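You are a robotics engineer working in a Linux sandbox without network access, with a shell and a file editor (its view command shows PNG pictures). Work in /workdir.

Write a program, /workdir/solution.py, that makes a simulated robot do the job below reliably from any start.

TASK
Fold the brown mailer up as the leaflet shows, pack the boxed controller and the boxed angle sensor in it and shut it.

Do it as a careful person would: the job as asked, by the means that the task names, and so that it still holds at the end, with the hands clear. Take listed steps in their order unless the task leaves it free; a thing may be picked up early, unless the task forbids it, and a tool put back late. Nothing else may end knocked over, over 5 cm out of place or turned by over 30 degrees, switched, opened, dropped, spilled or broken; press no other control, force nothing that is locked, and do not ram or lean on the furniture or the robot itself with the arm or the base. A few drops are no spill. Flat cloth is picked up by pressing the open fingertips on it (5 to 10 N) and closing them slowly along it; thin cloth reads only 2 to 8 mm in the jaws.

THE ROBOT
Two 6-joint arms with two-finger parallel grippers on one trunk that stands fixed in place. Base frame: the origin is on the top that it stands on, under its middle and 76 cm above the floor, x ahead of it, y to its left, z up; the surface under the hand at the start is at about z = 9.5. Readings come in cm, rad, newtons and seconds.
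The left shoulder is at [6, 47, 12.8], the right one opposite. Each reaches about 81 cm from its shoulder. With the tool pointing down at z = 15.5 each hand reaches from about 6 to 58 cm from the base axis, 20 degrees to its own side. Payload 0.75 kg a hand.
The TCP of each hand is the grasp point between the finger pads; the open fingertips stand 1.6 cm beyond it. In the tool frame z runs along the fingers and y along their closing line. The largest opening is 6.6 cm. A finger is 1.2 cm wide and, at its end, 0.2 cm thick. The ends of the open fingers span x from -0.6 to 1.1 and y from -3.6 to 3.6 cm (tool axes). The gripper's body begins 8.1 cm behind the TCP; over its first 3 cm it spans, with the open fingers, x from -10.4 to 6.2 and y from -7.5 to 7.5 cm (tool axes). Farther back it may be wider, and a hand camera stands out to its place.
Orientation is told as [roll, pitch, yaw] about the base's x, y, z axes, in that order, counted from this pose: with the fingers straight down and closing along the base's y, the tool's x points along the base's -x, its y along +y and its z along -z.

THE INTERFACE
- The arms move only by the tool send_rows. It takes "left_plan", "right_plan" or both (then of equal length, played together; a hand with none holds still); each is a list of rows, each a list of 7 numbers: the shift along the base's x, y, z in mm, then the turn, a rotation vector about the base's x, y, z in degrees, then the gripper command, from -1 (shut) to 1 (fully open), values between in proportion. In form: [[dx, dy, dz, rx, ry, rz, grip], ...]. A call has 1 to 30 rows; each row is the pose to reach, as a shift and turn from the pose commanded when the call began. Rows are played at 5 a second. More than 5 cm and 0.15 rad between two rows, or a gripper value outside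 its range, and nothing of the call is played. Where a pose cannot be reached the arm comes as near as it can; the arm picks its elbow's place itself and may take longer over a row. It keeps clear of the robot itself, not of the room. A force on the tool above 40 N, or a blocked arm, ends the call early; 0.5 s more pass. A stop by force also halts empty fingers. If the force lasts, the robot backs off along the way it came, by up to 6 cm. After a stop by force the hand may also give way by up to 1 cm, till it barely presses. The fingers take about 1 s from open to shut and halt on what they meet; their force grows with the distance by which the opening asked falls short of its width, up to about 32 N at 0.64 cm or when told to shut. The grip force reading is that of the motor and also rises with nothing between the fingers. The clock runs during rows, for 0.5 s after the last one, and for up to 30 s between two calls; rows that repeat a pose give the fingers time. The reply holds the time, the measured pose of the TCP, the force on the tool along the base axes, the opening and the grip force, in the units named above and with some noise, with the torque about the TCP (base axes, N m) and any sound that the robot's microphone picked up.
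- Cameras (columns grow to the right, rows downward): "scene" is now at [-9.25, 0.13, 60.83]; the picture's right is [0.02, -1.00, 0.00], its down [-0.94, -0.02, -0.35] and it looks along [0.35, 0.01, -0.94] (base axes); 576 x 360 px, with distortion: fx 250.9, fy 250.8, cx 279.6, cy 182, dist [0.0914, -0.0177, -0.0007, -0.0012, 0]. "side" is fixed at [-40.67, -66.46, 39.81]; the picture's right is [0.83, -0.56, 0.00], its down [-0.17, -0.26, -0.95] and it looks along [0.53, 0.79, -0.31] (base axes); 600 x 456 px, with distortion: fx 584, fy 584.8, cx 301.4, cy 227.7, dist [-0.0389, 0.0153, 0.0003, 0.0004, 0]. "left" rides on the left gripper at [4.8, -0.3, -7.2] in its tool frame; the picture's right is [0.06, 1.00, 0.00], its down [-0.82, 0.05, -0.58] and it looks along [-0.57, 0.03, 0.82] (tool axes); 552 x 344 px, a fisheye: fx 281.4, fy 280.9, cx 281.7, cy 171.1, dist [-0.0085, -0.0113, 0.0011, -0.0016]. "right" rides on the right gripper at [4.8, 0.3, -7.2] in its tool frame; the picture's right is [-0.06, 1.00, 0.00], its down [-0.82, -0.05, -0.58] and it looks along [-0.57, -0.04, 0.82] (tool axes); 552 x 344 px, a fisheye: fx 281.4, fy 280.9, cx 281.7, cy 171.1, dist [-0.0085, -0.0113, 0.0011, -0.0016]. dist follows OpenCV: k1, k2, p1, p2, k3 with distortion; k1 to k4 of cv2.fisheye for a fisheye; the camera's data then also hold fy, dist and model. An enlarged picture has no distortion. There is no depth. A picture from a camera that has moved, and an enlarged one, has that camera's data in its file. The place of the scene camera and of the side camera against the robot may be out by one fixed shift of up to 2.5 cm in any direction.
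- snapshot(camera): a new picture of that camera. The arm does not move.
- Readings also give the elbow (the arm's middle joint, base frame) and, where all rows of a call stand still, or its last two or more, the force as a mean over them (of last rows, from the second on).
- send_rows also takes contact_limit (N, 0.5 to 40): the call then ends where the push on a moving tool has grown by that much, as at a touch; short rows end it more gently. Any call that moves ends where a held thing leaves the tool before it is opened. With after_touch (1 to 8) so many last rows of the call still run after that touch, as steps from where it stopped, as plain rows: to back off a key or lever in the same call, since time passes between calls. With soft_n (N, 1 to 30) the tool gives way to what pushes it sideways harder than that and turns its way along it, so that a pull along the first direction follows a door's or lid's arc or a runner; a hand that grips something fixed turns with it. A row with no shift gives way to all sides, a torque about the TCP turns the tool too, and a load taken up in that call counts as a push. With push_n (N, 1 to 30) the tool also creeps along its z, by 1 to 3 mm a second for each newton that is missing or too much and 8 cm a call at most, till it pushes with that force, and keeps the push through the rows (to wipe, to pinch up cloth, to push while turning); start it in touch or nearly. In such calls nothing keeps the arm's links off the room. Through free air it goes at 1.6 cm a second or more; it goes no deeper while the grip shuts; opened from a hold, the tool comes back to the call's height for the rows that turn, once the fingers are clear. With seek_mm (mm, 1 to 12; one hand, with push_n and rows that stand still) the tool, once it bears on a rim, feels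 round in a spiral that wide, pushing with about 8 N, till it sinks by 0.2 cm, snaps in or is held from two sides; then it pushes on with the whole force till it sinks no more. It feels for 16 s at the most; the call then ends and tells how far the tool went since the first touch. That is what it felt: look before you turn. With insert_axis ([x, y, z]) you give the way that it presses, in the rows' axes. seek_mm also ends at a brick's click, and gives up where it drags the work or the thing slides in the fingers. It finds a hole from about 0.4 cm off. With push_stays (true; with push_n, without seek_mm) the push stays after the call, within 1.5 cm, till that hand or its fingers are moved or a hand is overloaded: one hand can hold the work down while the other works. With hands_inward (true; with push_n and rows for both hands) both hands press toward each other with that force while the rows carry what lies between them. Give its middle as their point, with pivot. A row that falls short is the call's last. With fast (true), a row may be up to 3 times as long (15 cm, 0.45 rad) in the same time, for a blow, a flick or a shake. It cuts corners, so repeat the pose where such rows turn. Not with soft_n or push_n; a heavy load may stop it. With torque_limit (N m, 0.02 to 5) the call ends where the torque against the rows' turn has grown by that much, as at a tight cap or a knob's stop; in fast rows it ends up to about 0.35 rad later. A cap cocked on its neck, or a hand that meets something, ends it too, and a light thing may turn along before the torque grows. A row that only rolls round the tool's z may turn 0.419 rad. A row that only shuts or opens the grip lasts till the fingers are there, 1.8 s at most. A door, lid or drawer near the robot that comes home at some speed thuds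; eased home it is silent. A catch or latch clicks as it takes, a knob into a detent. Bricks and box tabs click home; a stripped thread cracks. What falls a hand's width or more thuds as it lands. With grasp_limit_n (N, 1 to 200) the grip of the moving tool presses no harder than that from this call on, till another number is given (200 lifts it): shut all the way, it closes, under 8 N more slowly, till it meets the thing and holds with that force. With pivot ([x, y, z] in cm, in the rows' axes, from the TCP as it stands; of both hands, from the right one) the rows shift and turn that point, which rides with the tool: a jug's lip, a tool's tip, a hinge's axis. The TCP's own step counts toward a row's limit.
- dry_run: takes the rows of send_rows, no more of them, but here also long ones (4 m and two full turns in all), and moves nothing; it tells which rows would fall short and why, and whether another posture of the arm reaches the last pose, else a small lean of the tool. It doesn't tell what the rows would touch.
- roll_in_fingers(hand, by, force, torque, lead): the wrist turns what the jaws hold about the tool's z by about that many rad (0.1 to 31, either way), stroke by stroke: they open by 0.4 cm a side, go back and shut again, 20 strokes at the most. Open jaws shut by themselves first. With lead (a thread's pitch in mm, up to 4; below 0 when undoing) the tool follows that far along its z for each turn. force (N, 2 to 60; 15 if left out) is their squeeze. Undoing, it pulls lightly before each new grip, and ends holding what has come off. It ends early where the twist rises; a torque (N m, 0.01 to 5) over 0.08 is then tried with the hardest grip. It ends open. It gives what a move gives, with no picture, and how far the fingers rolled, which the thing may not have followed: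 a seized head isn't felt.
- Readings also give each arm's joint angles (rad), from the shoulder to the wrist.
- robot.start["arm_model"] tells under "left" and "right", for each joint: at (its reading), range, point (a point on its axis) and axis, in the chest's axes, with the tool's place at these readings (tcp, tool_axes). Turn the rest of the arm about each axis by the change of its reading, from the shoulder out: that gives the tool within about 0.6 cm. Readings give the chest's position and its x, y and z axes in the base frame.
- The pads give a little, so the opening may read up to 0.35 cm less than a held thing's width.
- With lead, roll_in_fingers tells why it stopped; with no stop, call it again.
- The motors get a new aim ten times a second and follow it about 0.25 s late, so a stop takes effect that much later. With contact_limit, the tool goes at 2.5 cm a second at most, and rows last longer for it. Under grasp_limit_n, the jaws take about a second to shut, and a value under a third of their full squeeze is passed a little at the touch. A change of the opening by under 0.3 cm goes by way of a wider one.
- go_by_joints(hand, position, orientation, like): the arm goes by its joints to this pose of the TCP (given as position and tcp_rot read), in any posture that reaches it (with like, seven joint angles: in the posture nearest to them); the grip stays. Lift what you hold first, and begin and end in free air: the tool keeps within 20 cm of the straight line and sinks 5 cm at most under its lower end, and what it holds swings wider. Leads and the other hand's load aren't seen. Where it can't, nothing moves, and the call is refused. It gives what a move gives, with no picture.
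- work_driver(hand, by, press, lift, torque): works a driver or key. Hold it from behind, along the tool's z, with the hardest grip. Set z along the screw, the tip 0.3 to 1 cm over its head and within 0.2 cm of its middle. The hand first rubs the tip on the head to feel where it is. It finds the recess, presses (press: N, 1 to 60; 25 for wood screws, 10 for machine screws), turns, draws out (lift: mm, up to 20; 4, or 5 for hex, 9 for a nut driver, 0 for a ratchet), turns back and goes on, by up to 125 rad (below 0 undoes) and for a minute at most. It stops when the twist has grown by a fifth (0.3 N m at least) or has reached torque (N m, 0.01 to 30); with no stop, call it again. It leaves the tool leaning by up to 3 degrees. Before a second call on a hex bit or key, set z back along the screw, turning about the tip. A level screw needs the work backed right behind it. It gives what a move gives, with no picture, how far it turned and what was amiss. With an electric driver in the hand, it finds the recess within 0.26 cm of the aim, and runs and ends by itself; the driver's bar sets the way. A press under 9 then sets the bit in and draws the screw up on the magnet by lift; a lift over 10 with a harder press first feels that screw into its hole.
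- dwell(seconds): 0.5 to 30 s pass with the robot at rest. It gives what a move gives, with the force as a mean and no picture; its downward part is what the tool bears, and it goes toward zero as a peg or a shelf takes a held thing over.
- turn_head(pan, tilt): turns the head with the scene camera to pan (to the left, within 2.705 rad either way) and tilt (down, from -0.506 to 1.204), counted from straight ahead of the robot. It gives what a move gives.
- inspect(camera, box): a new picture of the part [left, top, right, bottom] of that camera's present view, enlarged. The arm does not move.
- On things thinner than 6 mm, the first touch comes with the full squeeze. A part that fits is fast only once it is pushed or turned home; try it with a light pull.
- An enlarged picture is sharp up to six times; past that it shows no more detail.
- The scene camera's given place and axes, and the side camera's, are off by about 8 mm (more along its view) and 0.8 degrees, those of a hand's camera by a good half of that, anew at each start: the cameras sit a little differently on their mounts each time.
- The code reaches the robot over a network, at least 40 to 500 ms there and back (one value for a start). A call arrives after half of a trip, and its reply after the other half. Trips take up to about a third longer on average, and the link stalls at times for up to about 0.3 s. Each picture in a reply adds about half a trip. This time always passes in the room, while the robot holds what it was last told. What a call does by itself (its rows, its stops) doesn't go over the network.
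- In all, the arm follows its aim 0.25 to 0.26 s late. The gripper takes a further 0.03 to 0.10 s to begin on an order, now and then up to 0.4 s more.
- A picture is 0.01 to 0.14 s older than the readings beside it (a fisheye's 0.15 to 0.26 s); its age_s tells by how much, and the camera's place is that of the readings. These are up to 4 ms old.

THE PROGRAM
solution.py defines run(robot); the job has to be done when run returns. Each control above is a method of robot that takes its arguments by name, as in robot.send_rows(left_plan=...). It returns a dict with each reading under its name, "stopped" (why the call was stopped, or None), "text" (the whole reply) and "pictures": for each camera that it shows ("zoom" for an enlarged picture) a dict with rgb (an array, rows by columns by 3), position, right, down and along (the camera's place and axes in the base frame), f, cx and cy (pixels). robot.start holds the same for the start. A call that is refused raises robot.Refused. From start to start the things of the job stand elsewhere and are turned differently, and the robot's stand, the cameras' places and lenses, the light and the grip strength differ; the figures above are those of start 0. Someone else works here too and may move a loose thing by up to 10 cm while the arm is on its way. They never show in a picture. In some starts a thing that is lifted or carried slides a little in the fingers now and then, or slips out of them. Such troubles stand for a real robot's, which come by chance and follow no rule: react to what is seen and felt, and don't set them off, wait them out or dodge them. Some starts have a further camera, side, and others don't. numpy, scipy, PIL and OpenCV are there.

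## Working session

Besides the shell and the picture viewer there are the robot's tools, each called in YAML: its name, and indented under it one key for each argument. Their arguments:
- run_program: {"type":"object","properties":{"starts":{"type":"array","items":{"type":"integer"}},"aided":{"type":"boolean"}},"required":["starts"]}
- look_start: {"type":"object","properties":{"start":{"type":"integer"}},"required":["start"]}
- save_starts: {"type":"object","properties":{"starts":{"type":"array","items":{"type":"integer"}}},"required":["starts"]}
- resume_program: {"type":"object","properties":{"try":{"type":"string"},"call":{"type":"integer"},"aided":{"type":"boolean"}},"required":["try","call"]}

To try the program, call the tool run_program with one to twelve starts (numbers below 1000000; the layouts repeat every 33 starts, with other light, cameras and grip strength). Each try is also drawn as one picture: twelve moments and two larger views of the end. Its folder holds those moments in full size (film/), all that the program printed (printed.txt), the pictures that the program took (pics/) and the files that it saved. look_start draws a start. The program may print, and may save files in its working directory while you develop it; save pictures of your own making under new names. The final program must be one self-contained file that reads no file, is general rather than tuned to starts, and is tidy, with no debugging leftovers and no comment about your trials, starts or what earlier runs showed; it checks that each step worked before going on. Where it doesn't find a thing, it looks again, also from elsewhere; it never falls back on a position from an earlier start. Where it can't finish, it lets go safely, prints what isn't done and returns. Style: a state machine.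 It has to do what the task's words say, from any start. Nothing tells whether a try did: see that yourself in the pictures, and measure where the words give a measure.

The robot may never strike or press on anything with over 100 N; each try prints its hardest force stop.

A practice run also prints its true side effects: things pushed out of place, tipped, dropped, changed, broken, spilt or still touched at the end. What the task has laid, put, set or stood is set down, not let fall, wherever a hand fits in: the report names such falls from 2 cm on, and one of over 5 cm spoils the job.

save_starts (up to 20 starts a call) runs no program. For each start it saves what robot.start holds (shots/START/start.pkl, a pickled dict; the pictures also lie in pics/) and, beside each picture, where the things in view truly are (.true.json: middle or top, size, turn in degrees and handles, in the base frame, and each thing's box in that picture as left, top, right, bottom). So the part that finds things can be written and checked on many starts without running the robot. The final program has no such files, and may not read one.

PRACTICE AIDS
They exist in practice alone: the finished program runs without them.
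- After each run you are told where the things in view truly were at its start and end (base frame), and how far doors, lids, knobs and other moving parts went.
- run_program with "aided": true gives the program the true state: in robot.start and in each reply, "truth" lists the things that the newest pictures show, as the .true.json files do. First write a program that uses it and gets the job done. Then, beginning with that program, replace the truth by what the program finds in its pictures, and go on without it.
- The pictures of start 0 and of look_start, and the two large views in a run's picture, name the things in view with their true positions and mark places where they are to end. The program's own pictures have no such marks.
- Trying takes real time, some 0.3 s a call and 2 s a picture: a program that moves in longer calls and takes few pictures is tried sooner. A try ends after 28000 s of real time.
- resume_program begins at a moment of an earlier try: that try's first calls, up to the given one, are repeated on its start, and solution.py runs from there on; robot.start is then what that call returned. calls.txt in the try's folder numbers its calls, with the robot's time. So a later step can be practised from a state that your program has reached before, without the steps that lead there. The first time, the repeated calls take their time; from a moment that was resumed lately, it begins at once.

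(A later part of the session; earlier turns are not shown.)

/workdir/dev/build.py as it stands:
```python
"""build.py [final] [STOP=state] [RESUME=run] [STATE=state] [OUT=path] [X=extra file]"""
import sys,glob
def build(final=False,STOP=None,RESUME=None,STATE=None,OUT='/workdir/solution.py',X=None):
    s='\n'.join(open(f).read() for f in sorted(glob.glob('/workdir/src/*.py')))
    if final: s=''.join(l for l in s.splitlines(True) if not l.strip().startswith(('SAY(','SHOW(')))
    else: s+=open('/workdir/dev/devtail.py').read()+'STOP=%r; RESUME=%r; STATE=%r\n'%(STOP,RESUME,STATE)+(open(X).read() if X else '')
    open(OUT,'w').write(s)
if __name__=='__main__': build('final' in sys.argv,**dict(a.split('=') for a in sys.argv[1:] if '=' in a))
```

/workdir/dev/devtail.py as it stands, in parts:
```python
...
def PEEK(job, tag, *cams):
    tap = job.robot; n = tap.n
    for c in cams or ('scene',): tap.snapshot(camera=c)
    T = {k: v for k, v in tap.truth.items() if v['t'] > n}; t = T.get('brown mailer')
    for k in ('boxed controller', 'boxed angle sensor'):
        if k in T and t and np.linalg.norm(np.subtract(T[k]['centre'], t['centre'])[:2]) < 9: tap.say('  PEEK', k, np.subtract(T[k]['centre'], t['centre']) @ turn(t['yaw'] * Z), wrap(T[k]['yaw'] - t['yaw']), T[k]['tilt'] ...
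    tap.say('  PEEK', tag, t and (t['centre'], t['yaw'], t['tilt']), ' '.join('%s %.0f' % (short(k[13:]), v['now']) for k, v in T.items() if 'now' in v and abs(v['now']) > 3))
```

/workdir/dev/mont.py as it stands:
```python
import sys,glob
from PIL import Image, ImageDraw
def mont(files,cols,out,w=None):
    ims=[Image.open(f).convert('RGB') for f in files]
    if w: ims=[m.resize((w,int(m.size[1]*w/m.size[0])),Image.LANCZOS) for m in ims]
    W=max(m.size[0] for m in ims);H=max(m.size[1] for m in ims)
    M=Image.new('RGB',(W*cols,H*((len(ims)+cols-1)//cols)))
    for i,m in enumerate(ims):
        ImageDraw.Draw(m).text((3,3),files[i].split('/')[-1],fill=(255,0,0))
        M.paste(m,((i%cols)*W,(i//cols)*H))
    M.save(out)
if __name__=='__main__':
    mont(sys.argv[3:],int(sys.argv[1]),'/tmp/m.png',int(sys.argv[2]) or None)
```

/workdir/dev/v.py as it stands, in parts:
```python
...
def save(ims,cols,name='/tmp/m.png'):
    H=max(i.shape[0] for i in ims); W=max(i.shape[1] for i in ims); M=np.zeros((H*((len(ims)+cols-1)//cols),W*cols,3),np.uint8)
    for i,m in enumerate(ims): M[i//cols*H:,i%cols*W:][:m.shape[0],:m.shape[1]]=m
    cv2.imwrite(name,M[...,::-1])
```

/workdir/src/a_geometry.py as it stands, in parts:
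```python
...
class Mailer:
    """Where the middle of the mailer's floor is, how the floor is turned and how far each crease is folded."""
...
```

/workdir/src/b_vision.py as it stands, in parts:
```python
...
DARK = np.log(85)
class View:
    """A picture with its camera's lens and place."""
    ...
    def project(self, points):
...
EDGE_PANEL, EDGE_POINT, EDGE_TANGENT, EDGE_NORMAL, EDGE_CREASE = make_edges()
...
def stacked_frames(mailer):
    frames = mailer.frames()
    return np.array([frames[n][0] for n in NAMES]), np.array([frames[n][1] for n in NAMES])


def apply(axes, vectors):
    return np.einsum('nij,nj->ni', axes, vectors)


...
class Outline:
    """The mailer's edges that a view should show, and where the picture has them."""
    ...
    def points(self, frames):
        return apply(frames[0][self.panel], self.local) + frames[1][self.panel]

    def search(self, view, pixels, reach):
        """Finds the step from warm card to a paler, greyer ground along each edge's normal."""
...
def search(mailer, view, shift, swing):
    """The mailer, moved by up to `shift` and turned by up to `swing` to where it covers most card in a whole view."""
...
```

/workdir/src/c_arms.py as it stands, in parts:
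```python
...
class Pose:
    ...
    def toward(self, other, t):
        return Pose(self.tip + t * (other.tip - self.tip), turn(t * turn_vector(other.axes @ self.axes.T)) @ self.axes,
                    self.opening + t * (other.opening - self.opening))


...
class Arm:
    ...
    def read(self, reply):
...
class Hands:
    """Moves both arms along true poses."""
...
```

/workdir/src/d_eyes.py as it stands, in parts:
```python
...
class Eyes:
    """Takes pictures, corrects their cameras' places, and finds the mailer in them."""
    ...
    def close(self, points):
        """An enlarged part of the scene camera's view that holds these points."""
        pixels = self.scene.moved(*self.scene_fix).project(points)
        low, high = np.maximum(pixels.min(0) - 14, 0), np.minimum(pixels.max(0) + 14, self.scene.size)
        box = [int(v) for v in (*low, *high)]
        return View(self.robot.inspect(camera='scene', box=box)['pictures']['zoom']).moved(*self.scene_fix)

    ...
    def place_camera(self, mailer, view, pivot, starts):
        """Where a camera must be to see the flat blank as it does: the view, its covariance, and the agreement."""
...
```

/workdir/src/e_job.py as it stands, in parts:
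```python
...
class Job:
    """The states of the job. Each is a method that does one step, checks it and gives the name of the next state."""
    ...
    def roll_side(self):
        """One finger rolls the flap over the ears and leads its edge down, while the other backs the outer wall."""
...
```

```bash
cd /workdir && cat > /tmp/x1.py <<'EOF'
_move = Hands.move
def stepping(self, speed=2.5, hold=0, free=True, fast=False, **paths):
    if 'left' in paths and isinstance(paths['left'], list) and len(paths['left'])==5 and not free and speed==1 and JOB.__dict__.setdefault('k',0)>=1:
        for a in paths['left']:
            b=self['left'].aim
            for t in (0.5,1):
                try: _move(self, speed, 0, free, fast, left=b.toward(a,t))
                finally:
                    m=JOB.mailer; p=self['left'].pose; y=p.axes[:,1]*p.opening/2
                    SHOW('step'); SAY('tips', (p.tip+y-m.origin)@m.axes, (p.tip-y-m.origin)@m.axes); PEEK(JOB,'step','scene','left')
        raise KeyError
    if 'left' in paths and isinstance(paths['left'], list) and len(paths['left'])==5: JOB.k=1
    _move(self, speed, hold, free, fast, **paths)
Hands.move=stepping
def exp(self):
    global JOB; JOB=self
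    SHOW('begin')
    self.roll_side()
    return 'done'
Job.exp=exp
EOF
python3 dev/build.py RESUME=071_start9@188 STATE=exp X=/tmp/x1.py; python3 dev/mont.py 2 560 runs/071_start17/pics/00[1-9]_scene.png  runs/071_start17/pics/00[1-9]_zoom.png
```

```text
(no output)
```

resume_program:
  try: "071_start9"
  call: 188
  aided: true

```text
start 9: the program ran to its end; ended at 500 s after 81 calls; force stops 1, the hardest at 54 N; side effects: mailer right inner is still touched; mailer left side is still touched; mailer left inner is still touched; picture: runs/072_start9/film.png
truly, at the start (base frame, cm): brown mailer middle [3.3, 15.7, 0.1], turned -115.0 degrees; boxed controller middle [17.9, -17.1, 1.4], turned -106.0 degrees; brown mailer inside top [3.7, 15.5, 0.3], turned -115.0 degrees; boxed angle sensor middle [9.5, -14.8, 1.4], turned -106.0 degrees; red battery lead middle [34.3, -5.0, 12.0]; red crocodile clip middle [40.9, -7.8, 20.3], turned -85.0 degrees; lead battery middle [44.3, -8.1, 14.9], turned -85.0 degrees; mailer leaflet middle [50.1, 33.6, 13.3], turned -88.0 degrees; brown mailer tuck flap middle [24.5, 5.8, 0.1], turned to -0.0 degrees (shut 90.0, open 0.0); red motor switch middle [28.8, -21.0, 11.8], turned to 12.0 degrees (shut -12.0, open 12.0); black switch box middle [28.8, -21.0, 10.5], turned -90.0 degrees; black battery lead middle [40.1, -22.7, 13.5]; brown mailer lid middle [17.7, 8.9, 0.1], turned to -0.0 degrees (shut 90.0, open 0.0); grey usb cable middle [49.0, -1.1, 4.1]; brown mailer right lid wing middle [13.7, 0.3, 0.1], turned to 0.0 degrees (shut 90.0, open 0.0); grey usb plug middle [47.6, -19.5, 11.7], turned 75.0 degrees
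truly, at the end (base frame, cm): brown mailer middle [9.8, 10.5, 0.1], turned 153.0 degrees; boxed controller middle [17.9, -17.1, 1.4], turned -106.0 degrees; brown mailer inside top [9.6, 10.1, 0.3], turned 153.0 degrees; boxed angle sensor middle [9.5, -14.8, 1.4], turned -106.0 degrees; brown mailer left front ear middle [18.1, 9.4, 3.2], turned to 89.9 degrees (shut 90.0, open 0.0); brown mailer left inner wall middle [16.5, 7.0, 3.3], turned to 87.1 degrees (shut 90.0, open 0.0); brown mailer left outer wall middle [17.0, 6.7, 3.3], turned to 90.4 degrees (shut 90.0, open 0.0); brown mailer left wall top middle [16.7, 6.9, 6.4], turned to 93.3 degrees (shut 90.0, open 0.0); brown mailer right inner wall middle [0.5, 15.3, 8.7], turned to 1.5 degrees (shut 90.0, open 0.0); brown mailer right lid wing middle [-1.3, 9.9, 11.1], turned to 0.5 degrees (shut 90.0, open 0.0); brown mailer left back ear middle [15.4, 4.2, 3.2], turned to 89.9 degrees (shut 90.0, open 0.0); brown mailer right wall top middle [-0.6, 15.8, 5.6], turned to 54.9 degrees (shut 90.0, open 0.0); brown mailer front wall middle [12.1, 14.9, 3.2], turned to 88.0 degrees (shut 90.0, open 0.0); brown mailer right outer wall middle [0.9, 15.1, 2.7], turned to 55.7 degrees (shut 90.0, open 0.0); brown mailer right back ear middle [1.3, 11.5, 3.2], turned to 87.8 degrees (shut 90.0, open 0.0); brown mailer right front ear middle [3.9, 16.8, 3.2], turned to 85.5 degrees (shut 90.0, open 0.0)
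truly, parts that move: brown mailer tuck flap turns from 90 (shut) to 0 (open) degrees: -0 at the start, -0 to 3.8 on the way, 0.6 at the end; red motor switch turns from -12 (shut) to 12 (open) degrees: 12 at the start, 12 to 12 on the way, 12 at the end; brown mailer lid turns from 90 (shut) to 0 (open) degrees: -0 at the start, -1.7 to 9.7 on the way, 0.2 at the end; brown mailer right lid wing turns from 90 (shut) to 0 (open) degrees: 0 at the start, 0 to 0.7 on the way, 0.5 at the end; brown mailer right back ear turns from 90 (shut) to 0 (open) degrees: 0 at the start, -53.3 to 169.1 on the way, 87.8 at the end; brown mailer back wall turns from 90 (shut) to 0 (open) degrees: -0 at the start, -0.1 to 158.8 on the way, 85.8 at the end; brown mailer left inner wall turns from 90 (shut) to 0 (open) degrees: -0 at the start, -0 to 109.3 on the way, 87.1 at the end; brown mailer left wall top turns from 90 (shut) to 0 (open) degrees: -0 at the start, -0.5 to 100 on the way, 93.3 at the end
exp: the move was stopped: stopped in row 1 (left hand): the force on the tool passed its limit at 54 N (the readings are from after the stop); the commanded pose is now the measured one
EXC KeyError | 1868:run > 925:step > 1435:roll_side > 1893:stepping
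```

```bash
cd /workdir && cut -c1-200 runs/072_start9/log.txt | sed 's/L[A-Z][A-Z] [0-9]* //g'; ls runs/072_start9/pics | grep png | tr '\n' ' '
```

```text
422 #0 TEXT ['2.95 times; it has an f, cx and cy of its own']
422 #188 resumed 422.0 exp
422 #188 STATE exp
422 #188   begin l tip [-5.55 19.92 12.11] err [ 0.15 -0.04 -0.06] rot [ 0.17 -0.05 -0.19] F [ 0.5 -0.7 -1.9] w 6.61
422 #188   begin r tip [18.05  8.3   2.38] err [-0.05  0.26  1.06] rot [ 1.2  -0.12 -0.07] F [-1.2 -7.2  6.2] w 0.71
430 #192   step l tip [ 2.38 14.32  9.87] err [ 0.05  0.08 -0.03] rot [ 0.31 -0.06 -0.14] F [-2.1 -3.2 -0.1] w 0.88
430 #192   step r tip [18.08  8.29  2.08] err [-0.03  0.24  0.75] rot [ 0.86 -0.4  -0.14] F [ 0.1 -3.4  7.5] w 0.73
430 #192 tips [ 8.59  0.31 10.09] [9.21 0.31 9.47]
430 #194   PEEK step ([9.8, 10.4, 0.1], 153.0, 0) FW 88 RWT 3 ROW 88 RBE 89 RFE 89
431 #195   step l tip [ 3.12 13.79  9.8 ] err [-0.06  0.01  0.07] rot [-0.06  0.16 -0.06] F [-2.  -0.9  0.4] w 1.47
431 #195   step r tip [18.09  8.29  2.08] err [-0.02  0.24  0.75] rot [ 0.86 -0.4  -0.14] F [-0.1 -2.3  7.4] w 0.73
431 #195 tips [ 7.47  0.42 10.22] [8.51 0.42 9.18]
431 #197   PEEK step ([9.8, 10.4, 0.1], 153.0, 0) RIW 6 FW 88 RWT 8 ROW 90 RBE 90 RFE 90
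433 #198   step l tip [ 3.64 13.6   9.12] err [-0.04  0.09 -0.02] rot [ 0.    0.23 -0.05] F [-1.9  1.4  3. ] w 2.31
433 #198   step r tip [18.09  8.3   2.06] err [-0.02  0.25  0.74] rot [ 0.86 -0.4  -0.14] F [ 0.5 -3.4  8.2] w 0.73
433 #198 tips [6.63 0.34 9.84] [8.27 0.34 8.21]
433 #200   PEEK step ([9.8, 10.4, 0.1], 153.0, 0) RIW 13 FW 88 RWT 14 ROW 90 RBE 90 RFE 90
435 #201   step l tip [ 4.12 13.3   8.68] err [-0.05  0.05  0.13] rot [-0.04  0.36 -0.12] F [-1.3 -0.6  4. ] w 2.99
435 #201   step r tip [18.09  8.3   2.06] err [-0.02  0.25  0.74] rot [ 0.86 -0.4  -0.14] F [-0.3 -2.2  7.5] w 0.73
435 #201 tips [5.82 0.38 9.64] [7.94 0.38 7.53]
435 #203   PEEK step ([9.8, 10.4, 0.1], 153.0, 0) RIW 14 FW 88 RWT 25 ROW 90 RBE 90 RFE 90
436 #204   step l tip [ 4.34 13.15  8.02] err [-0.1   0.04  0.34] rot [-0.44  0.07 -0.15] F [-3.6  2.3  6.6] w 3.66
436 #204   step r tip [18.09  8.3   2.06] err [-0.02  0.25  0.74] rot [ 0.86 -0.4  -0.14] F [-0.1 -4.2  7.5] w 0.73
436 #204 tips [5.3  0.41 9.19] [7.95 0.42 6.66]
436 #206   PEEK step ([9.8, 10.4, 0.1], 153.0, 0) RIW 8 FW 88 RWT 38 ROW 90 RBE 91 RFE 90
438 #207   step l tip [ 4.67 12.67  8.06] err [-0.02 -0.3   1.25] rot [-1.93  0.07 -0.42] F [-2.9  5.9 15.8] w 4.32
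438 #207   step r tip [18.14  8.28  2.07] err [0.04 0.24 0.75] rot [ 0.81 -0.49  0.26] F [ 0.5 -3.2  8.4] w 0.73
438 #207 tips [4.52 0.65 9.43] [7.68 0.71 6.49]
438 #209   PEEK step ([9.8, 10.2, 0.1], 154.0, 0) FW 88 RWT 74 ROW 90 RBE 93 RFE 93
440 #210   step l tip [ 4.93 12.21  7.88] err [ 0.27 -0.78  1.99] rot [-2.79 -0.57 -0.44] F [ 1.6  3.7 24.4] w 4.67
440 #210   step r tip [18.14  8.28  2.07] err [0.04 0.24 0.75] rot [ 0.81 -0.49  0.26] F [ 0.3 -3.   8.6] w 0.73
440 #210 tips [3.89 0.91 9.31] [7.43 1.   6.26]
440 #212   PEEK step ([9.8, 10.2, 0.1], 154.0, 0) FW 88 RWT 100 ROW 90 RBE 90 RFE 90
442 #213 TEXT ['stopped in row 1 (left hand): the force on the tool passed its limit at 54 N (the readings are from after the stop); the commanded pose is now the measured one']
442 #213   step l tip [ 5.13 12.07  8.26] err [0. 0. 0.] rot [0. 0. 0.] F [1.8 2.7 5.4] w 5.53
442 #213   step r tip [18.14  8.28  2.08] err [0. 0. 0.] rot [0. 0. 0.] F [ 0.1 -0.7  0.4] w 0.73
442 #213 tips [3.3  0.92 9.94] [7.53 1.06 6.39]
442 #215   PEEK step ([9.8, 10.2, 0.1], 154.0, 0) FW 88 RWT 80 ROW 90 RBE 90 RFE 90
442 #215 FAILED exp the move was stopped: stopped in row 1 (left hand): the force on the tool passed its limit at 54 N (the readings are from after the stop); the commanded pose is now the measured on
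442 #215 STATE recover
460 #227   look 188 0.71 at [10.32 10.18  0.1 ] yaw 152.6 err [ 0.52 -0.02 -0.  ] -1.4 tilt 0 FW 87/88 BW 87 LBE 90/89 RFE 82 RBE 83 ROW 54
460 #227   look 180 0.89 at [10.32 10.18  0.1 ] yaw 152.7 err [ 0.52 -0.02 -0.  ] -1.3 tilt 0 FW 87/88 BW 87 LBE 90/89 RFE 82 RBE 83 ROW 74 RIW -5
460 #227   look 192 0.85 at [10.31 10.18  0.1 ] yaw 152.7 err [ 0.51 -0.02 -0.  ] -1.3 tilt 0 FW 87/88 BW 87 LBE 90/89 RFE 82 RBE 13 ROW 77 RIW -11
460 #227 STATE turn_to_side
460 #227 STATE hold_for_side
468 #230   look 178 0.84 at [10.3  10.17  0.1 ] yaw 152.8 err [ 0.5  -0.03  0.  ] -1.2 tilt 0 FW 87/88 BW 86/86 LFE 90/89 LBE 90/89 LOW 90/90 LWT 90/92 LIW 90/87 RFE 82 RBE 83 ROW 74 RIW -5
474 #232   hold r tip [18.11  8.22  2.69] err [-0.15 -0.1  -0.36] rot [-0.24  0.12 -0.17] F [ 0.8  4.  11. ] w 0.72
477 #234   bear r tip [18.09  8.47  2.63] err [-0.09  0.4   1.05] rot [ 1.45 -0.31  0.35] F [ 1.1  6.2 16.1] w 0.71
477 #235   look 125 0.81 at [10.21 10.5   0.1 ] yaw 152.1 err [0.41 0.   0.  ] -0.9 tilt 0 FW 87/88 BW 86/86 LFE 90/90 LBE 90/90 LOW 90/90 LWT 90/93 LIW 90/87 RFE 82/85 RBE 83/88 ROW 75 RIW -5
477 #235 STATE straighten_back
477 #235 STATE roll_side
486 #240   step l tip [-1.75 16.48  8.63] err [ 0.09  0.05 -0.18] rot [ 0.19 -0.14 -0.08] F [-3.3 -2.1 -1.1] w 0.22
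486 #240   step r tip [18.08  8.43  2.62] err [-0.1   0.37  1.04] rot [ 1.32 -0.44  0.18] F [ 0.9  3.8 14. ] w 0.71
486 #240 tips [13.29  0.31  8.61] [13.44  0.31  8.45]
486 #242   PEEK step ([9.8, 10.5, 0.1], 153.0, 0) FW 88 RWT 54 ROW 51 RBE 88 RFE 85
488 #243   step l tip [-1.43 16.26  8.87] err [ 0.1  -0.01 -0.15] rot [ 0.15  0.01 -0.12] F [-3.4 -2.6 -1. ] w 0.22
488 #243   step r tip [18.08  8.43  2.62] err [-0.1   0.37  1.04] rot [ 1.32 -0.44  0.18] F [ 0.9  3.  13.3] w 0.71
488 #243 tips [12.9   0.36  8.85] [13.05  0.36  8.69]
488 #245   PEEK step ([9.8, 10.5, 0.1], 153.0, 0) FW 88 RWT 54 ROW 51 RBE 88 RFE 85
489 #246   step l tip [-1.06 16.06  9.06] err [ 0.13 -0.03 -0.14] rot [ 0.29 -0.1  -0.16] F [-1.8 -2.3 -0.9] w 0.22
489 #246   step r tip [18.08  8.43  2.62] err [-0.1   0.37  1.04] rot [ 1.32 -0.44  0.18] F [ 0.3  3.  13.9] w 0.71
489 #246 tips [12.48  0.36  9.04] [12.64  0.36  8.88]
489 #248   PEEK step ([9.8, 10.5, 0.1], 153.0, 0) FW 88 RWT 54 ROW 51 RBE 88 RFE 85
490 #249   step l tip [-0.79 15.9   9.21] err [ 0.07 -0.01 -0.16] rot [ 0.16 -0.02 -0.18] F [-2.6 -2.2 -0.7] w 0.22
490 #249   step r tip [18.07  8.42  2.62] err [-0.11  0.36  1.04] rot [ 1.32 -0.44  0.18] F [ 1.   3.  14.3] w 0.71
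490 #249 tips [12.16  0.38  9.19] [12.32  0.38  9.03]
490 #251   PEEK step ([9.8, 10.5, 0.1], 153.0, 0) FW 88 RWT 54 ROW 51 RBE 88 RFE 85
492 #252   step l tip [-0.49 15.69  9.41] err [ 0.03 -0.04 -0.11] rot [ 0.13  0.13 -0.28] F [-2.8 -1.9 -0.8] w 0.22
492 #252   step r tip [18.07  8.42  2.62] err [-0.11  0.36  1.04] rot [ 1.32 -0.44  0.18] F [ 0.7  2.3 13.9] w 0.71
492 #252 tips [11.8   0.42  9.39] [11.96  0.42  9.24]
492 #254   PEEK step ([9.8, 10.5, 0.1], 153.0, 0) FW 88 RWT 54 ROW 51 RBE 88 RFE 85
494 #255   step l tip [-0.17 15.43  9.55] err [ 0.01 -0.11 -0.12] rot [ 0.08  0.15 -0.3 ] F [-2.1 -2.3 -0.6] w 0.22
494 #255   step r tip [18.07  8.42  2.62] err [-0.11  0.36  1.04] rot [ 1.32 -0.44  0.18] F [ 0.   2.6 13.6] w 0.71
494 #255 tips [11.4   0.5   9.52] [11.56  0.5   9.37]
494 #257   PEEK step ([9.8, 10.5, 0.1], 153.0, 0) FW 88 RWT 54 ROW 51 RBE 88 RFE 85
495 #258   step l tip [ 0.21 15.35  9.63] err [ 0.03 -0.01 -0.16] rot [ 0.41 -0.1  -0.28] F [-2.1 -0.3 -1.7] w 0.22
495 #258   step r tip [18.07  8.41  2.62] err [-0.11  0.35  1.04] rot [ 1.32 -0.44  0.18] F [ 0.6  1.2 14.5] w 0.71
495 #258 tips [11.03  0.4   9.61] [11.18  0.4   9.45]
495 #260   PEEK step ([9.8, 10.5, 0.1], 153.0, 0) FW 88 RWT 54 ROW 51 RBE 88 RFE 85
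497 #261   step l tip [ 0.52 15.16  9.81] err [-0.01 -0.02 -0.09] rot [ 0.18 -0.09 -0.12] F [-1.5 -1.7 -1.9] w 0.23
497 #261   step r tip [18.07  8.41  2.62] err [-0.11  0.35  1.04] rot [ 1.32 -0.44  0.18] F [ 0.7  2.1 13.4] w 0.71
497 #261 tips [10.66  0.42  9.79] [10.82  0.42  9.63]
497 #263   PEEK step ([9.8, 10.5, 0.1], 153.0, 0) FW 88 RWT 54 ROW 52 RBE 88 RFE 85
498 #264   step l tip [ 0.97 14.88  9.94] err [ 0.08 -0.11 -0.05] rot [ 0.11 -0.07 -0.2 ] F [-3.1 -2.2 -0.8] w 0.23
498 #264   step r tip [18.07  8.41  2.62] err [-0.1   0.35  1.04] rot [ 1.34 -0.53  0.06] F [-0.3  1.3 12.5] w 0.71
498 #264 tips [10.13  0.46  9.92] [10.29  0.46  9.75]
498 #266   PEEK step ([9.8, 10.5, 0.1], 153.0, 0) FW 88 RWT 55 ROW 54 RBE 88 RFE 85
500 #267   step l tip [ 1.24 14.72 10.08] err [-0.01 -0.07  0.01] rot [-0.02  0.01 -0.27] F [-2.7 -3.3 -0.5] w 0.23
500 #267   step r tip [18.07  8.41  2.62] err [-0.1   0.35  1.04] rot [ 1.34 -0.53  0.06] F [ 0.2  2.5 13.4] w 0.71
500 #267 tips [ 9.82  0.47 10.06] [9.98 0.47 9.9 ]
500 #269   PEEK step ([9.8, 10.5, 0.1], 153.0, 0) FW 88 RWT 55 ROW 56 RBE 88 RFE 86
500 #269 EXC KeyError | 1868:run > 925:step > 1435:roll_side > 1893:stepping
228_zoom.png 233_scene.png 234_left.png 236_scene.png 237_left.png 239_scene.png 240_left.png 242_scene.png 243_left.png 245_scene.png 246_left.png 248_scene.png 249_left.png 251_scene.png 252_left.png 254_scene.png 255_left.png 267_zoom.png 271_zoom.png 276_zoom.png 282_scene.png 283_left.png 285_scene.png 286_left.png 288_scene.png 289_left.png 291_scene.png 292_left.png 294_scene.png 295_left.png 297_scene.png 298_left.png 300_scene.png 301_left.png 303_scene.png 304_left.png 306_scene.png 307_left.png 309_scene.png 310_left.png 
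```

View /tmp/m.png

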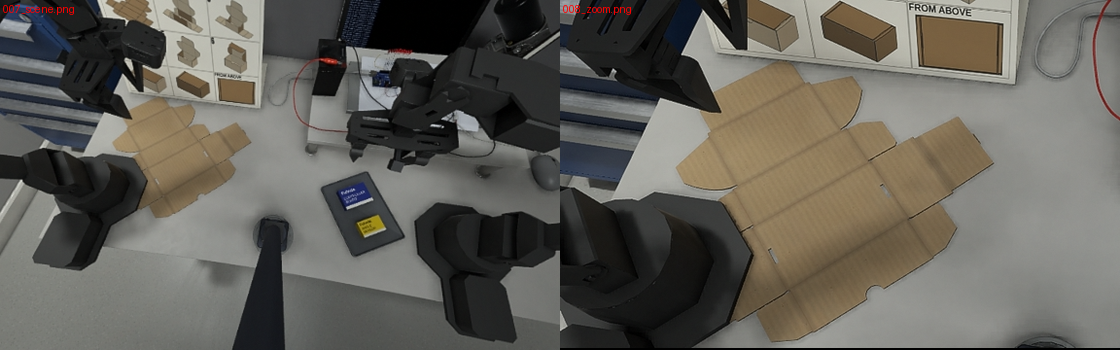

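```bash
cd /workdir && sed -n 1,225p src/b_vision.py
```

```text
# ---------------------------------------------------------------- pictures

DARK = np.log(85)


class View:
    """A picture with its camera's lens and place."""

    def __init__(self, picture):
        self.position = np.array(picture['position'], float)
        self.axes = Rotation.from_matrix(np.array([picture[k] for k in ('right', 'down', 'along')], float).T).as_matrix()
        self.focal = vec(picture['f'], picture.get('fy', picture['f']))
        self.centre = vec(picture['cx'], picture['cy'])
        self.fisheye = picture.get('model') == 'fisheye'
        self.dist = np.array(picture.get('dist', np.zeros(5)), float)
        self.rgb = np.asarray(picture['rgb'])
        self.size = vec(*self.rgb.shape[1::-1])
        self.logs = np.log(cv2.GaussianBlur(self.rgb.astype(np.float32), (0, 0), 0.6) + 10)
        red, _, blue = np.moveaxis(self.logs, 2, 0)
        self.layers = np.dstack([red - blue, blue, red])
        self.cast = np.clip(np.median((self.logs - blue[..., None])[red > DARK - 0.5], 0), -0.15, (0.3, 0.15, 0))

    def project(self, points):
        local = (points - self.position) @ self.axes
        k = self.dist
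        if self.fisheye:
            radius = np.hypot(local[..., 0], local[..., 1]) + 1e-9
            angle = np.minimum(np.arctan2(radius, local[..., 2]), 1.4)
            flat = local[..., :2] * (angle * np.polyval([*k[::-1], 1], angle ** 2) / radius)[..., None]
        else:
            flat = local[..., :2] / np.maximum(local[..., 2:], 1e-3)
            x, y = flat[..., 0], flat[..., 1]
            r2 = np.minimum(x * x + y * y, 3)
            scale = np.polyval([k[4], k[1], k[0], 1], r2)
            flat = np.stack([x * scale + 2 * k[2] * x * y + k[3] * (r2 + 2 * x * x),
                             y * scale + 2 * k[3] * x * y + k[2] * (r2 + 2 * y * y)], -1)
        return flat * self.focal + self.centre

    def inside(self, pixels, margin=2):
        return ((pixels > margin) & (pixels < self.size - 1 - margin)).all(-1)

    def sample(self, pixels):
        """Warmth (log red over blue), log blue and log red at a grid of pixels."""
        return cv2.remap(self.layers, pixels.astype(np.float32), None, cv2.INTER_LINEAR, borderMode=cv2.BORDER_REPLICATE)

    def moved(self, shift, rotation_vector, about=None):
        other = copy.copy(self)
        about = self.position if about is None else about
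        rotation = turn(rotation_vector)
        other.position, other.axes = about + shift + rotation @ (self.position - about), rotation @ self.axes
        return other


def make_edges(spacing=0.35):
    """Points along the rim of each panel, with the rim's direction, its outward normal and whether it is a crease."""
    rows = []
    for index, (name, (parent, pivot, axis, outline)) in enumerate(PANELS.items()):
        corners = np.array(outline, float)
        hinges = [(vec(*p), vec(*a), np.array(o) @ vec(*a)) for n, (up, p, a, o) in PANELS.items() if up == name]
        for a, b in zip(corners, np.roll(corners, -1, 0)):
            tangent = unit(b - a)
            normal = vec(tangent[1], -tangent[0])
            normal *= np.sign(normal @ (a - corners.mean(0)))
            if parent and abs(tangent @ axis) > 0.999 and abs((a - pivot) @ normal) < 1e-6:
                continue
            count = max(1, round(np.linalg.norm(b - a) / spacing))
            for t in (np.arange(count) + 0.5) / count:
                p = a + t * (b - a)
                crease = any(abs(tangent @ d) > 0.999 and abs((p - q) @ normal) < 1e-6 and span.min() < p @ d < span.max()
                             for q, d, span in hinges)
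                if name != 'front wall' or abs(p[0]) > 1.3:
                    rows.append((index, *p, 0, *tangent, 0, *normal, 0, crease))
    rows = np.array(rows)
    return rows[:, 0].astype(int), rows[:, 1:4], rows[:, 4:7], rows[:, 7:10], rows[:, 10] > 0


def make_bounds():
    """For each panel, the lines that bound it, as rows (a, b, c) with a u + b v + c < 0 inside."""
    bounds = []
    for _, _, _, outline in PANELS.values():
        corners = np.array(outline, float)
        normals = unit(np.roll(corners, -1, 0) - corners) @ [[0, -1], [1, 0]]
        normals *= np.sign(((corners - corners.mean(0)) * normals).sum(1))[:, None]
        bounds.append(np.c_[normals, -(normals * corners).sum(1)])
    return bounds


EDGE_PANEL, EDGE_POINT, EDGE_TANGENT, EDGE_NORMAL, EDGE_CREASE = make_edges()
BOUNDS = make_bounds()


def stacked_frames(mailer):
    frames = mailer.frames()
    return np.array([frames[n][0] for n in NAMES]), np.array([frames[n][1] for n in NAMES])


def apply(axes, vectors):
    return np.einsum('nij,nj->ni', axes, vectors)


def first_hit(frames, eye, points):
    """How far along each line from the eye (0) through a point (1) the first card lies; infinite if none does."""
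    nearest = np.full(len(points), np.inf)
    for axes, origin, bounds in zip(*frames, BOUNDS):
        start, ray = (eye - origin) @ axes, (points - eye) @ axes
        t = -start[2] / np.where(abs(ray[:, 2]) < 1e-9, 1e-9, ray[:, 2])
        hit = ((start[:2] + t[:, None] * ray[:, :2]) @ bounds[:, :2].T + bounds[:, 2]).max(1) < 0.02
        nearest = np.where(hit & (t > 0) & (t < nearest), t, nearest)
    return nearest


class Outline:
    """The mailer's edges that a view should show, and where the picture has them."""

    def __init__(self, mailer, view, reach):
        frames = stacked_frames(mailer)
        axes = frames[0][EDGE_PANEL]
        points = apply(axes, EDGE_POINT) + frames[1][EDGE_PANEL]
        tangent, normal = apply(axes, EDGE_TANGENT), apply(axes, EDGE_NORMAL)
        distance = np.linalg.norm(points - view.position, axis=1)
        ray = (points - view.position) / distance[:, None]
        across = unit(np.cross(ray, tangent))
        across *= np.where((across * normal).sum(1) < 0, -1, 1)[:, None]
        seen = (1 - first_hit(frames, view.position, points)) * distance < 0.3
        seen &= view.inside(view.project(points)) & (abs((ray * tangent).sum(1)) < 0.9)
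        clear = np.ones(len(points), bool)
        for gap in (0.12, 0.3, 0.55):
            clear &= np.isinf(first_hit(frames, view.position, points + gap * across))
        keep = seen & clear
        self.panel = EDGE_PANEL[keep]
        face = np.sign((axes[:, :, 2] * across).sum(1))[:, None]
        self.local = (EDGE_POINT + face * CARD / 2 * Z)[keep]
        points = self.points(frames)
        pixels = view.project(points)
        step = (view.project(points + 0.05 * across[keep]) - pixels) / 0.05
        self.normal = unit(view.project(points + 0.05 * tangent[keep]) - pixels) @ [[0, -1], [1, 0]]
        self.normal *= np.sign((self.normal * step).sum(1))[:, None]
        self.scale = (self.normal * step).sum(1)
        self.target, self.weight, self.plain = pixels, np.zeros(len(pixels)), np.zeros(len(pixels))
        if len(pixels):
            self.search(view, pixels, reach)

    def points(self, frames):
        return apply(frames[0][self.panel], self.local) + frames[1][self.panel]

    def search(self, view, pixels, reach):
        """Finds the step from warm card to a paler, greyer ground along each edge's normal."""
        pitch = np.maximum(0.6, 0.06 * self.scale)
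        count = int(np.ceil((reach * self.scale / pitch).max())) + 6
        steps = np.arange(-count, count + 1)
        grid = pixels[:, None] + (pitch[:, None] * steps)[..., None] * self.normal[:, None]
        warmth, blue, red = np.moveaxis(view.sample(grid), 2, 0)

        def mean(values, first, last):
            return sum(np.roll(values, -k, 1) for k in range(first, last + 1)) / (last - first + 1)

        offset = pitch[:, None] * steps / self.scale[:, None]
        score = np.minimum(mean(warmth, -5, -2) - mean(warmth, 2, 5), 0.45)
        score *= (mean(blue, 2, 5) > mean(blue, -5, -2) - 0.15) & (abs(steps) < count - 5) & view.inside(grid, 4)
        slope = np.roll(blue - warmth, -1, 1) - np.roll(blue - warmth, 1, 1)
        merit = (score > 0.22) * (score + 0.4 * np.clip(slope, 0, 0.6)) * np.maximum(0, 1 - 0.5 * (offset / reach) ** 2)
        rows, best = np.arange(len(pixels))[:, None], merit.argmax(1)[:, None]
        around = np.clip(best + np.arange(-2, 5), 0, 2 * count)
        rise = np.roll(np.exp(blue), -1, 1) - np.roll(np.exp(blue), 1, 1)
        pull = np.maximum(rise[rows, around], 1) ** 2
        found = (steps[around] * pull).sum(1) / pull.sum(1)
        self.target = pixels + (pitch * found)[:, None] * self.normal
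        self.weight = (merit[rows, best][:, 0] > 0.15) * 1.0
        self.plain = np.maximum(self.weight, np.minimum(red[:, count - 5], red[:, count + 5]) > DARK)

    def misfit(self, frames, view):
        """How far (cm) each edge lies from where the picture has it."""
        return ((view.project(self.points(frames)) - self.target) * self.normal).sum(1) / self.scale


def fit(build, spread, reaches=(1.6, 1.0, 0.6, 0.4, 0.3, 0.3)):
    """Finds the changes x, expected within `spread`, for which the mailer and the views of build(x) agree best.

    Gives x, its covariance, the number of edge points that agree and their share of those in plain view."""
    spread = np.array(spread, float)
    x = np.zeros(len(spread))
    for reach in reaches:
        mailer, views = build(x)
        outlines = [Outline(mailer, view, reach) for view in views]

        def misfit(x):
            mailer, views = build(x)
            frames = stacked_frames(mailer)
            return np.concatenate([o.misfit(frames, v) for o, v in zip(outlines, views)])

        error = misfit(x)
        slopes = np.array([(misfit(x + 0.01 * d) - error) / 0.01 for d in np.eye(len(x))]).T
        found = np.concatenate([o.weight for o in outlines])
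        step = np.zeros(len(x))
        for width in (1.0, 0.5, 0.35, 0.25):
            weight = found / (1 + ((error + slopes @ step) / (width * reach)) ** 2) ** 2 / 0.15 ** 2
            normal = (slopes.T * weight) @ slopes + np.diag(spread ** -2)
            step = -np.linalg.solve(normal, (slopes.T * weight) @ error + x / spread ** 2)
        x = x + step
    agree = int((found * (abs(error + slopes @ step) < 0.12)).sum())
    return x, np.linalg.inv(normal), agree, agree / max(1, sum(o.plain.sum() for o in outlines))


def merit(mailer, views):
    """The number of edge points that the views bear out, less the number that they plainly lack."""
    frames, outlines = stacked_frames(mailer), [Outline(mailer, view, 0.4) for view in views]
    return sum((2 * o.weight * (abs(o.misfit(frames, view)) < 0.3) - o.plain).sum() for o, view in zip(outlines, views))


def scan(mailer, views, name):
    """The mailer with one crease at the angle that the views favour, if they clearly favour another one."""
    step = 2.5 if any(parent == name for parent, *_ in PANELS.values()) else 6
    trials = [mailer.folded({name: angle}) for angle in np.arange(-30 if 'ear' in name else 0, 100, step)]
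    merits = [merit(trial, views) for trial in trials]
    return trials[np.argmax(merits)] if max(merits) > merit(mailer, views) + 18 else mailer


def search(mailer, view, shift, swing):
    """The mailer, moved by up to `shift` and turned by up to `swing` to where it covers most card in a whole view."""
    warmth, _, red = np.moveaxis(view.layers, 2, 0)
    warmth = warmth - np.median(warmth[red > DARK])
    card = np.where((warmth > 0.25) & (warmth < 1.1), 1, np.where(red > DARK, -1, 0)).astype(np.float32)
    card = cv2.GaussianBlur(card, (0, 0), 1.5)
    frames, outline = stacked_frames(mailer), ~EDGE_CREASE & (np.arange(len(EDGE_CREASE)) % 4 == 0)
    points = (apply(frames[0][EDGE_PANEL], EDGE_POINT - 0.9 * EDGE_NORMAL) + frames[1][EDGE_PANEL])[outline]
```

```bash
cd /workdir && sed -n 226,280p src/b_vision.py; cat > /tmp/s17.py <<'EOF'
exec(open('/workdir/dev/st.py').read())
from PIL import Image
def load(f):
    d=json.load(open(f+'.json')); d['rgb']=np.array(Image.open(f+'.png').convert('RGB')); return View(d)
wide=load('/workdir/runs/071_start17/pics/007_scene'); close=load('/workdir/runs/071_start17/pics/008_zoom')
b=search(Mailer((9,19),-90),wide,15,180); print(b.origin,b.yaw)
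e=Eyes(None,None); r=e.place_camera(b,close,b.origin,[np.zeros(3)]); print(r[2:])
o=Outline(b,r[0],0.4); im=close.rgb.copy(); px=r[0].project(o.points(stacked_frames(b)))
for p,w,pl in zip(px,o.weight,o.plain): cv2.circle(im,tuple(int(x) for x in p),1,(0,255,0) if w else (255,0,0) if pl else (0,0,255),-1)
Image.fromarray(im).save('/tmp/m.png')
EOF
python3 /tmp/s17.py
```

```text
    steps = np.arange(-shift, shift + 0.1, 1.0)
    shifts = np.array([(x, y, 0) for x in steps for y in steps])
    best = (-np.inf,)
    for angle in np.arange(-swing, swing + 0.1, 5):
        pixels = view.project((points - mailer.origin) @ turn(angle * Z).T + mailer.origin + shifts[:, None])
        scores = cv2.remap(card, pixels.astype(np.float32), None, cv2.INTER_LINEAR).mean(1)
        best = max(best, (scores.max() - 1e-4 * abs(angle), angle, scores.argmax()))
    found = Mailer(mailer.origin + shifts[best[2]], mailer.yaw + best[1])
    return found.folded(mailer.fold)


def finger_outline():
    """Points and directions along the silhouette of the open fingertips, in the tool's axes."""
    lines = (((1.45, 4.6, -1), (0.92, 3.45, 1.64)), ((0.92, 3.3, 1.64), (-0.08, 3.3, 1.65)), ((-0.08, 3.3, 1.65), (-0.54, 3.3, -1)))
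    rows = [(vec(1, s, 1) * (vec(*a) + t * (vec(*b) - a)), s * vec(1, s, 1) * unit(vec(*b) - a))
            for s in (1, -1) for a, b in lines for t in np.linspace(0.15, 0.85, 9)]
    return np.array([r[0] for r in rows]), np.array([r[1] for r in rows])


def mount_shift(view, tcp, axes):
    """How far (tool axes) a hand's camera sits from its given place, told from its own fingers; None if unclear."""
    local, tangent = finger_outline()
    shift = np.zeros(3)

    def pixels(shift):
        return view.project(tcp + (local - shift) @ axes.T)

    for reach in (36, 24, 12, 6, 4):
        here = pixels(shift)
        normal = unit(pixels(shift - 0.05 * tangent) - here) @ [[0, 1], [-1, 0]]
        normal *= np.sign(normal[12, 0] * (view.centre[0] - here[12, 0]))
        steps = np.arange(-reach - 4, reach + 5)
        red = view.sample(here[:, None] + steps[:, None] * normal[:, None])[..., 2]
        rise = sum(np.roll(red, -k, 1) - np.roll(red, k, 1) for k in (1, 2, 3)) / 3
        merit = np.minimum(rise, 0.8) * (np.roll(red, 3, 1) < DARK + 0.2) * (abs(steps) <= reach) * (1 - 0.4 * (steps / reach) ** 2)
        rows, around = np.arange(len(here))[:, None], np.clip(merit.argmax(1)[:, None] + np.arange(-3, 4), 0, len(steps) - 1)
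        pull = np.maximum((np.roll(np.exp(red), -1, 1) - np.roll(np.exp(red), 1, 1))[rows, around], 1) ** 2
        offset, clear = (steps[around] * pull).sum(1) / pull.sum(1), merit.max(1) > 0.3

        def misfit(shift):
            return np.r_[clear * (((pixels(shift) - here) * normal).sum(1) - offset), shift / 0.4]

        shift = least_squares(misfit, shift, loss='cauchy', f_scale=reach / 4).x
    return shift if (clear & (abs(misfit(shift)[:-3]) < 2)).mean() > 0.75 else None


def table_edge(view):
    """The x of the table's near edge: the line along y at which the picture steps most to a brighter grey."""
    x, y = np.meshgrid(np.arange(-20, -2, 0.1), np.r_[-34:-8:0.5, 8:34:0.5])
    warmth, _, red = np.moveaxis(view.sample(view.project(np.stack([x, y, 0 * x], -1))), 2, 0)
    rise = abs(red[:, 8:] - red[:, :-8]) * (abs(warmth[:, 8:] - warmth[:, :-8]) < 0.15)
    return float(x[0, 4 + np.median(rise, 0).argmax()])

[20.  32.   0.1] -119.99999999999999
(33, np.float64(0.07586206896551724))
```

View /tmp/m.png

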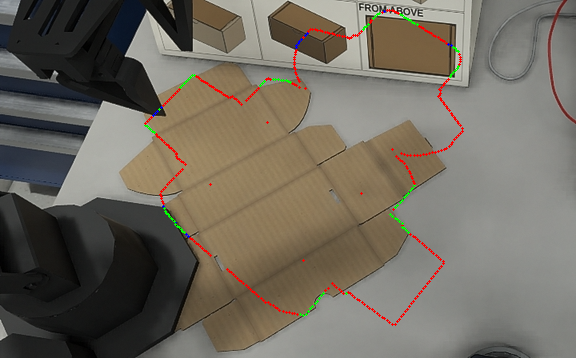

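```bash
cd /workdir && cat >> /tmp/s17.py <<'EOF'
warmth, _, red = np.moveaxis(wide.layers, 2, 0)
print('median',np.median(warmth[red > DARK]), 'card',warmth[150,175],red[150,175],'table',warmth[200,240],np.exp(red[200,240]),np.exp(red[170,120]))
warmth = warmth - np.median(warmth[red > DARK])
card = np.where((warmth > 0.25) & (warmth < 1.1), 255, np.where(red > DARK, 0, 128)).astype(np.uint8)
im=np.dstack([card]*3).copy(); t=Mailer((15.8,29),-46); fr=stacked_frames(t)
for p in wide.project(apply(fr[0][EDGE_PANEL], EDGE_POINT-0.9*EDGE_NORMAL)+fr[1][EDGE_PANEL])[~EDGE_CREASE][::4]: cv2.circle(im,tuple(int(x) for x in p),1,(255,0,0),-1)
Image.fromarray(im[20:280,60:340]).resize((560,520)).save('/tmp/m.png')
EOF
python3 /tmp/s17.py
```

```text
[20.  32.   0.1] -119.99999999999999
(33, np.float64(0.07586206896551724))
median 0.023943424 card 0.41180515 5.0606265 table 0.02310276 151.05865 66.86845
```

View /tmp/m.png

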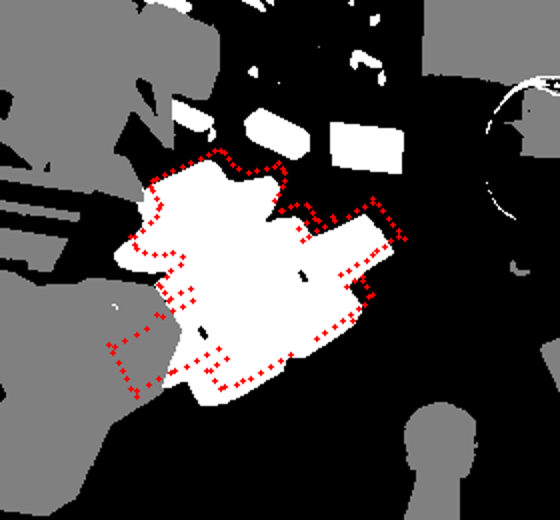

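```bash
cd /workdir && cat >> /tmp/s17.py <<'EOF'
im=np.dstack([card]*3).copy(); fr=stacked_frames(b)
for p in wide.project(apply(fr[0][EDGE_PANEL], EDGE_POINT-0.9*EDGE_NORMAL)+fr[1][EDGE_PANEL])[~EDGE_CREASE][::4]: cv2.circle(im,tuple(int(x) for x in p),1,(255,0,0),-1)
b2=search(Mailer((13,31),-46),wide,6,10); print(b2.origin,b2.yaw)
fr=stacked_frames(b2)
for p in wide.project(apply(fr[0][EDGE_PANEL], EDGE_POINT-0.9*EDGE_NORMAL)+fr[1][EDGE_PANEL])[~EDGE_CREASE][::4]: cv2.circle(im,tuple(int(x) for x in p),1,(0,160,0),-1)
Image.fromarray(im[20:280,60:340]).resize((560,520)).save('/tmp/m.png')
r=e.place_camera(b2,close,b2.origin,[np.zeros(3)]); print(r[2:])
EOF
python3 /tmp/s17.py
```

```text
[20.  32.   0.1] -119.99999999999999
(33, np.float64(0.07586206896551724))
median 0.023943424 card 0.41180515 5.0606265 table 0.02310276 151.05865 66.86845
[13.  30.   0.1] -46.0
(333, np.float64(0.940677966101695))
```

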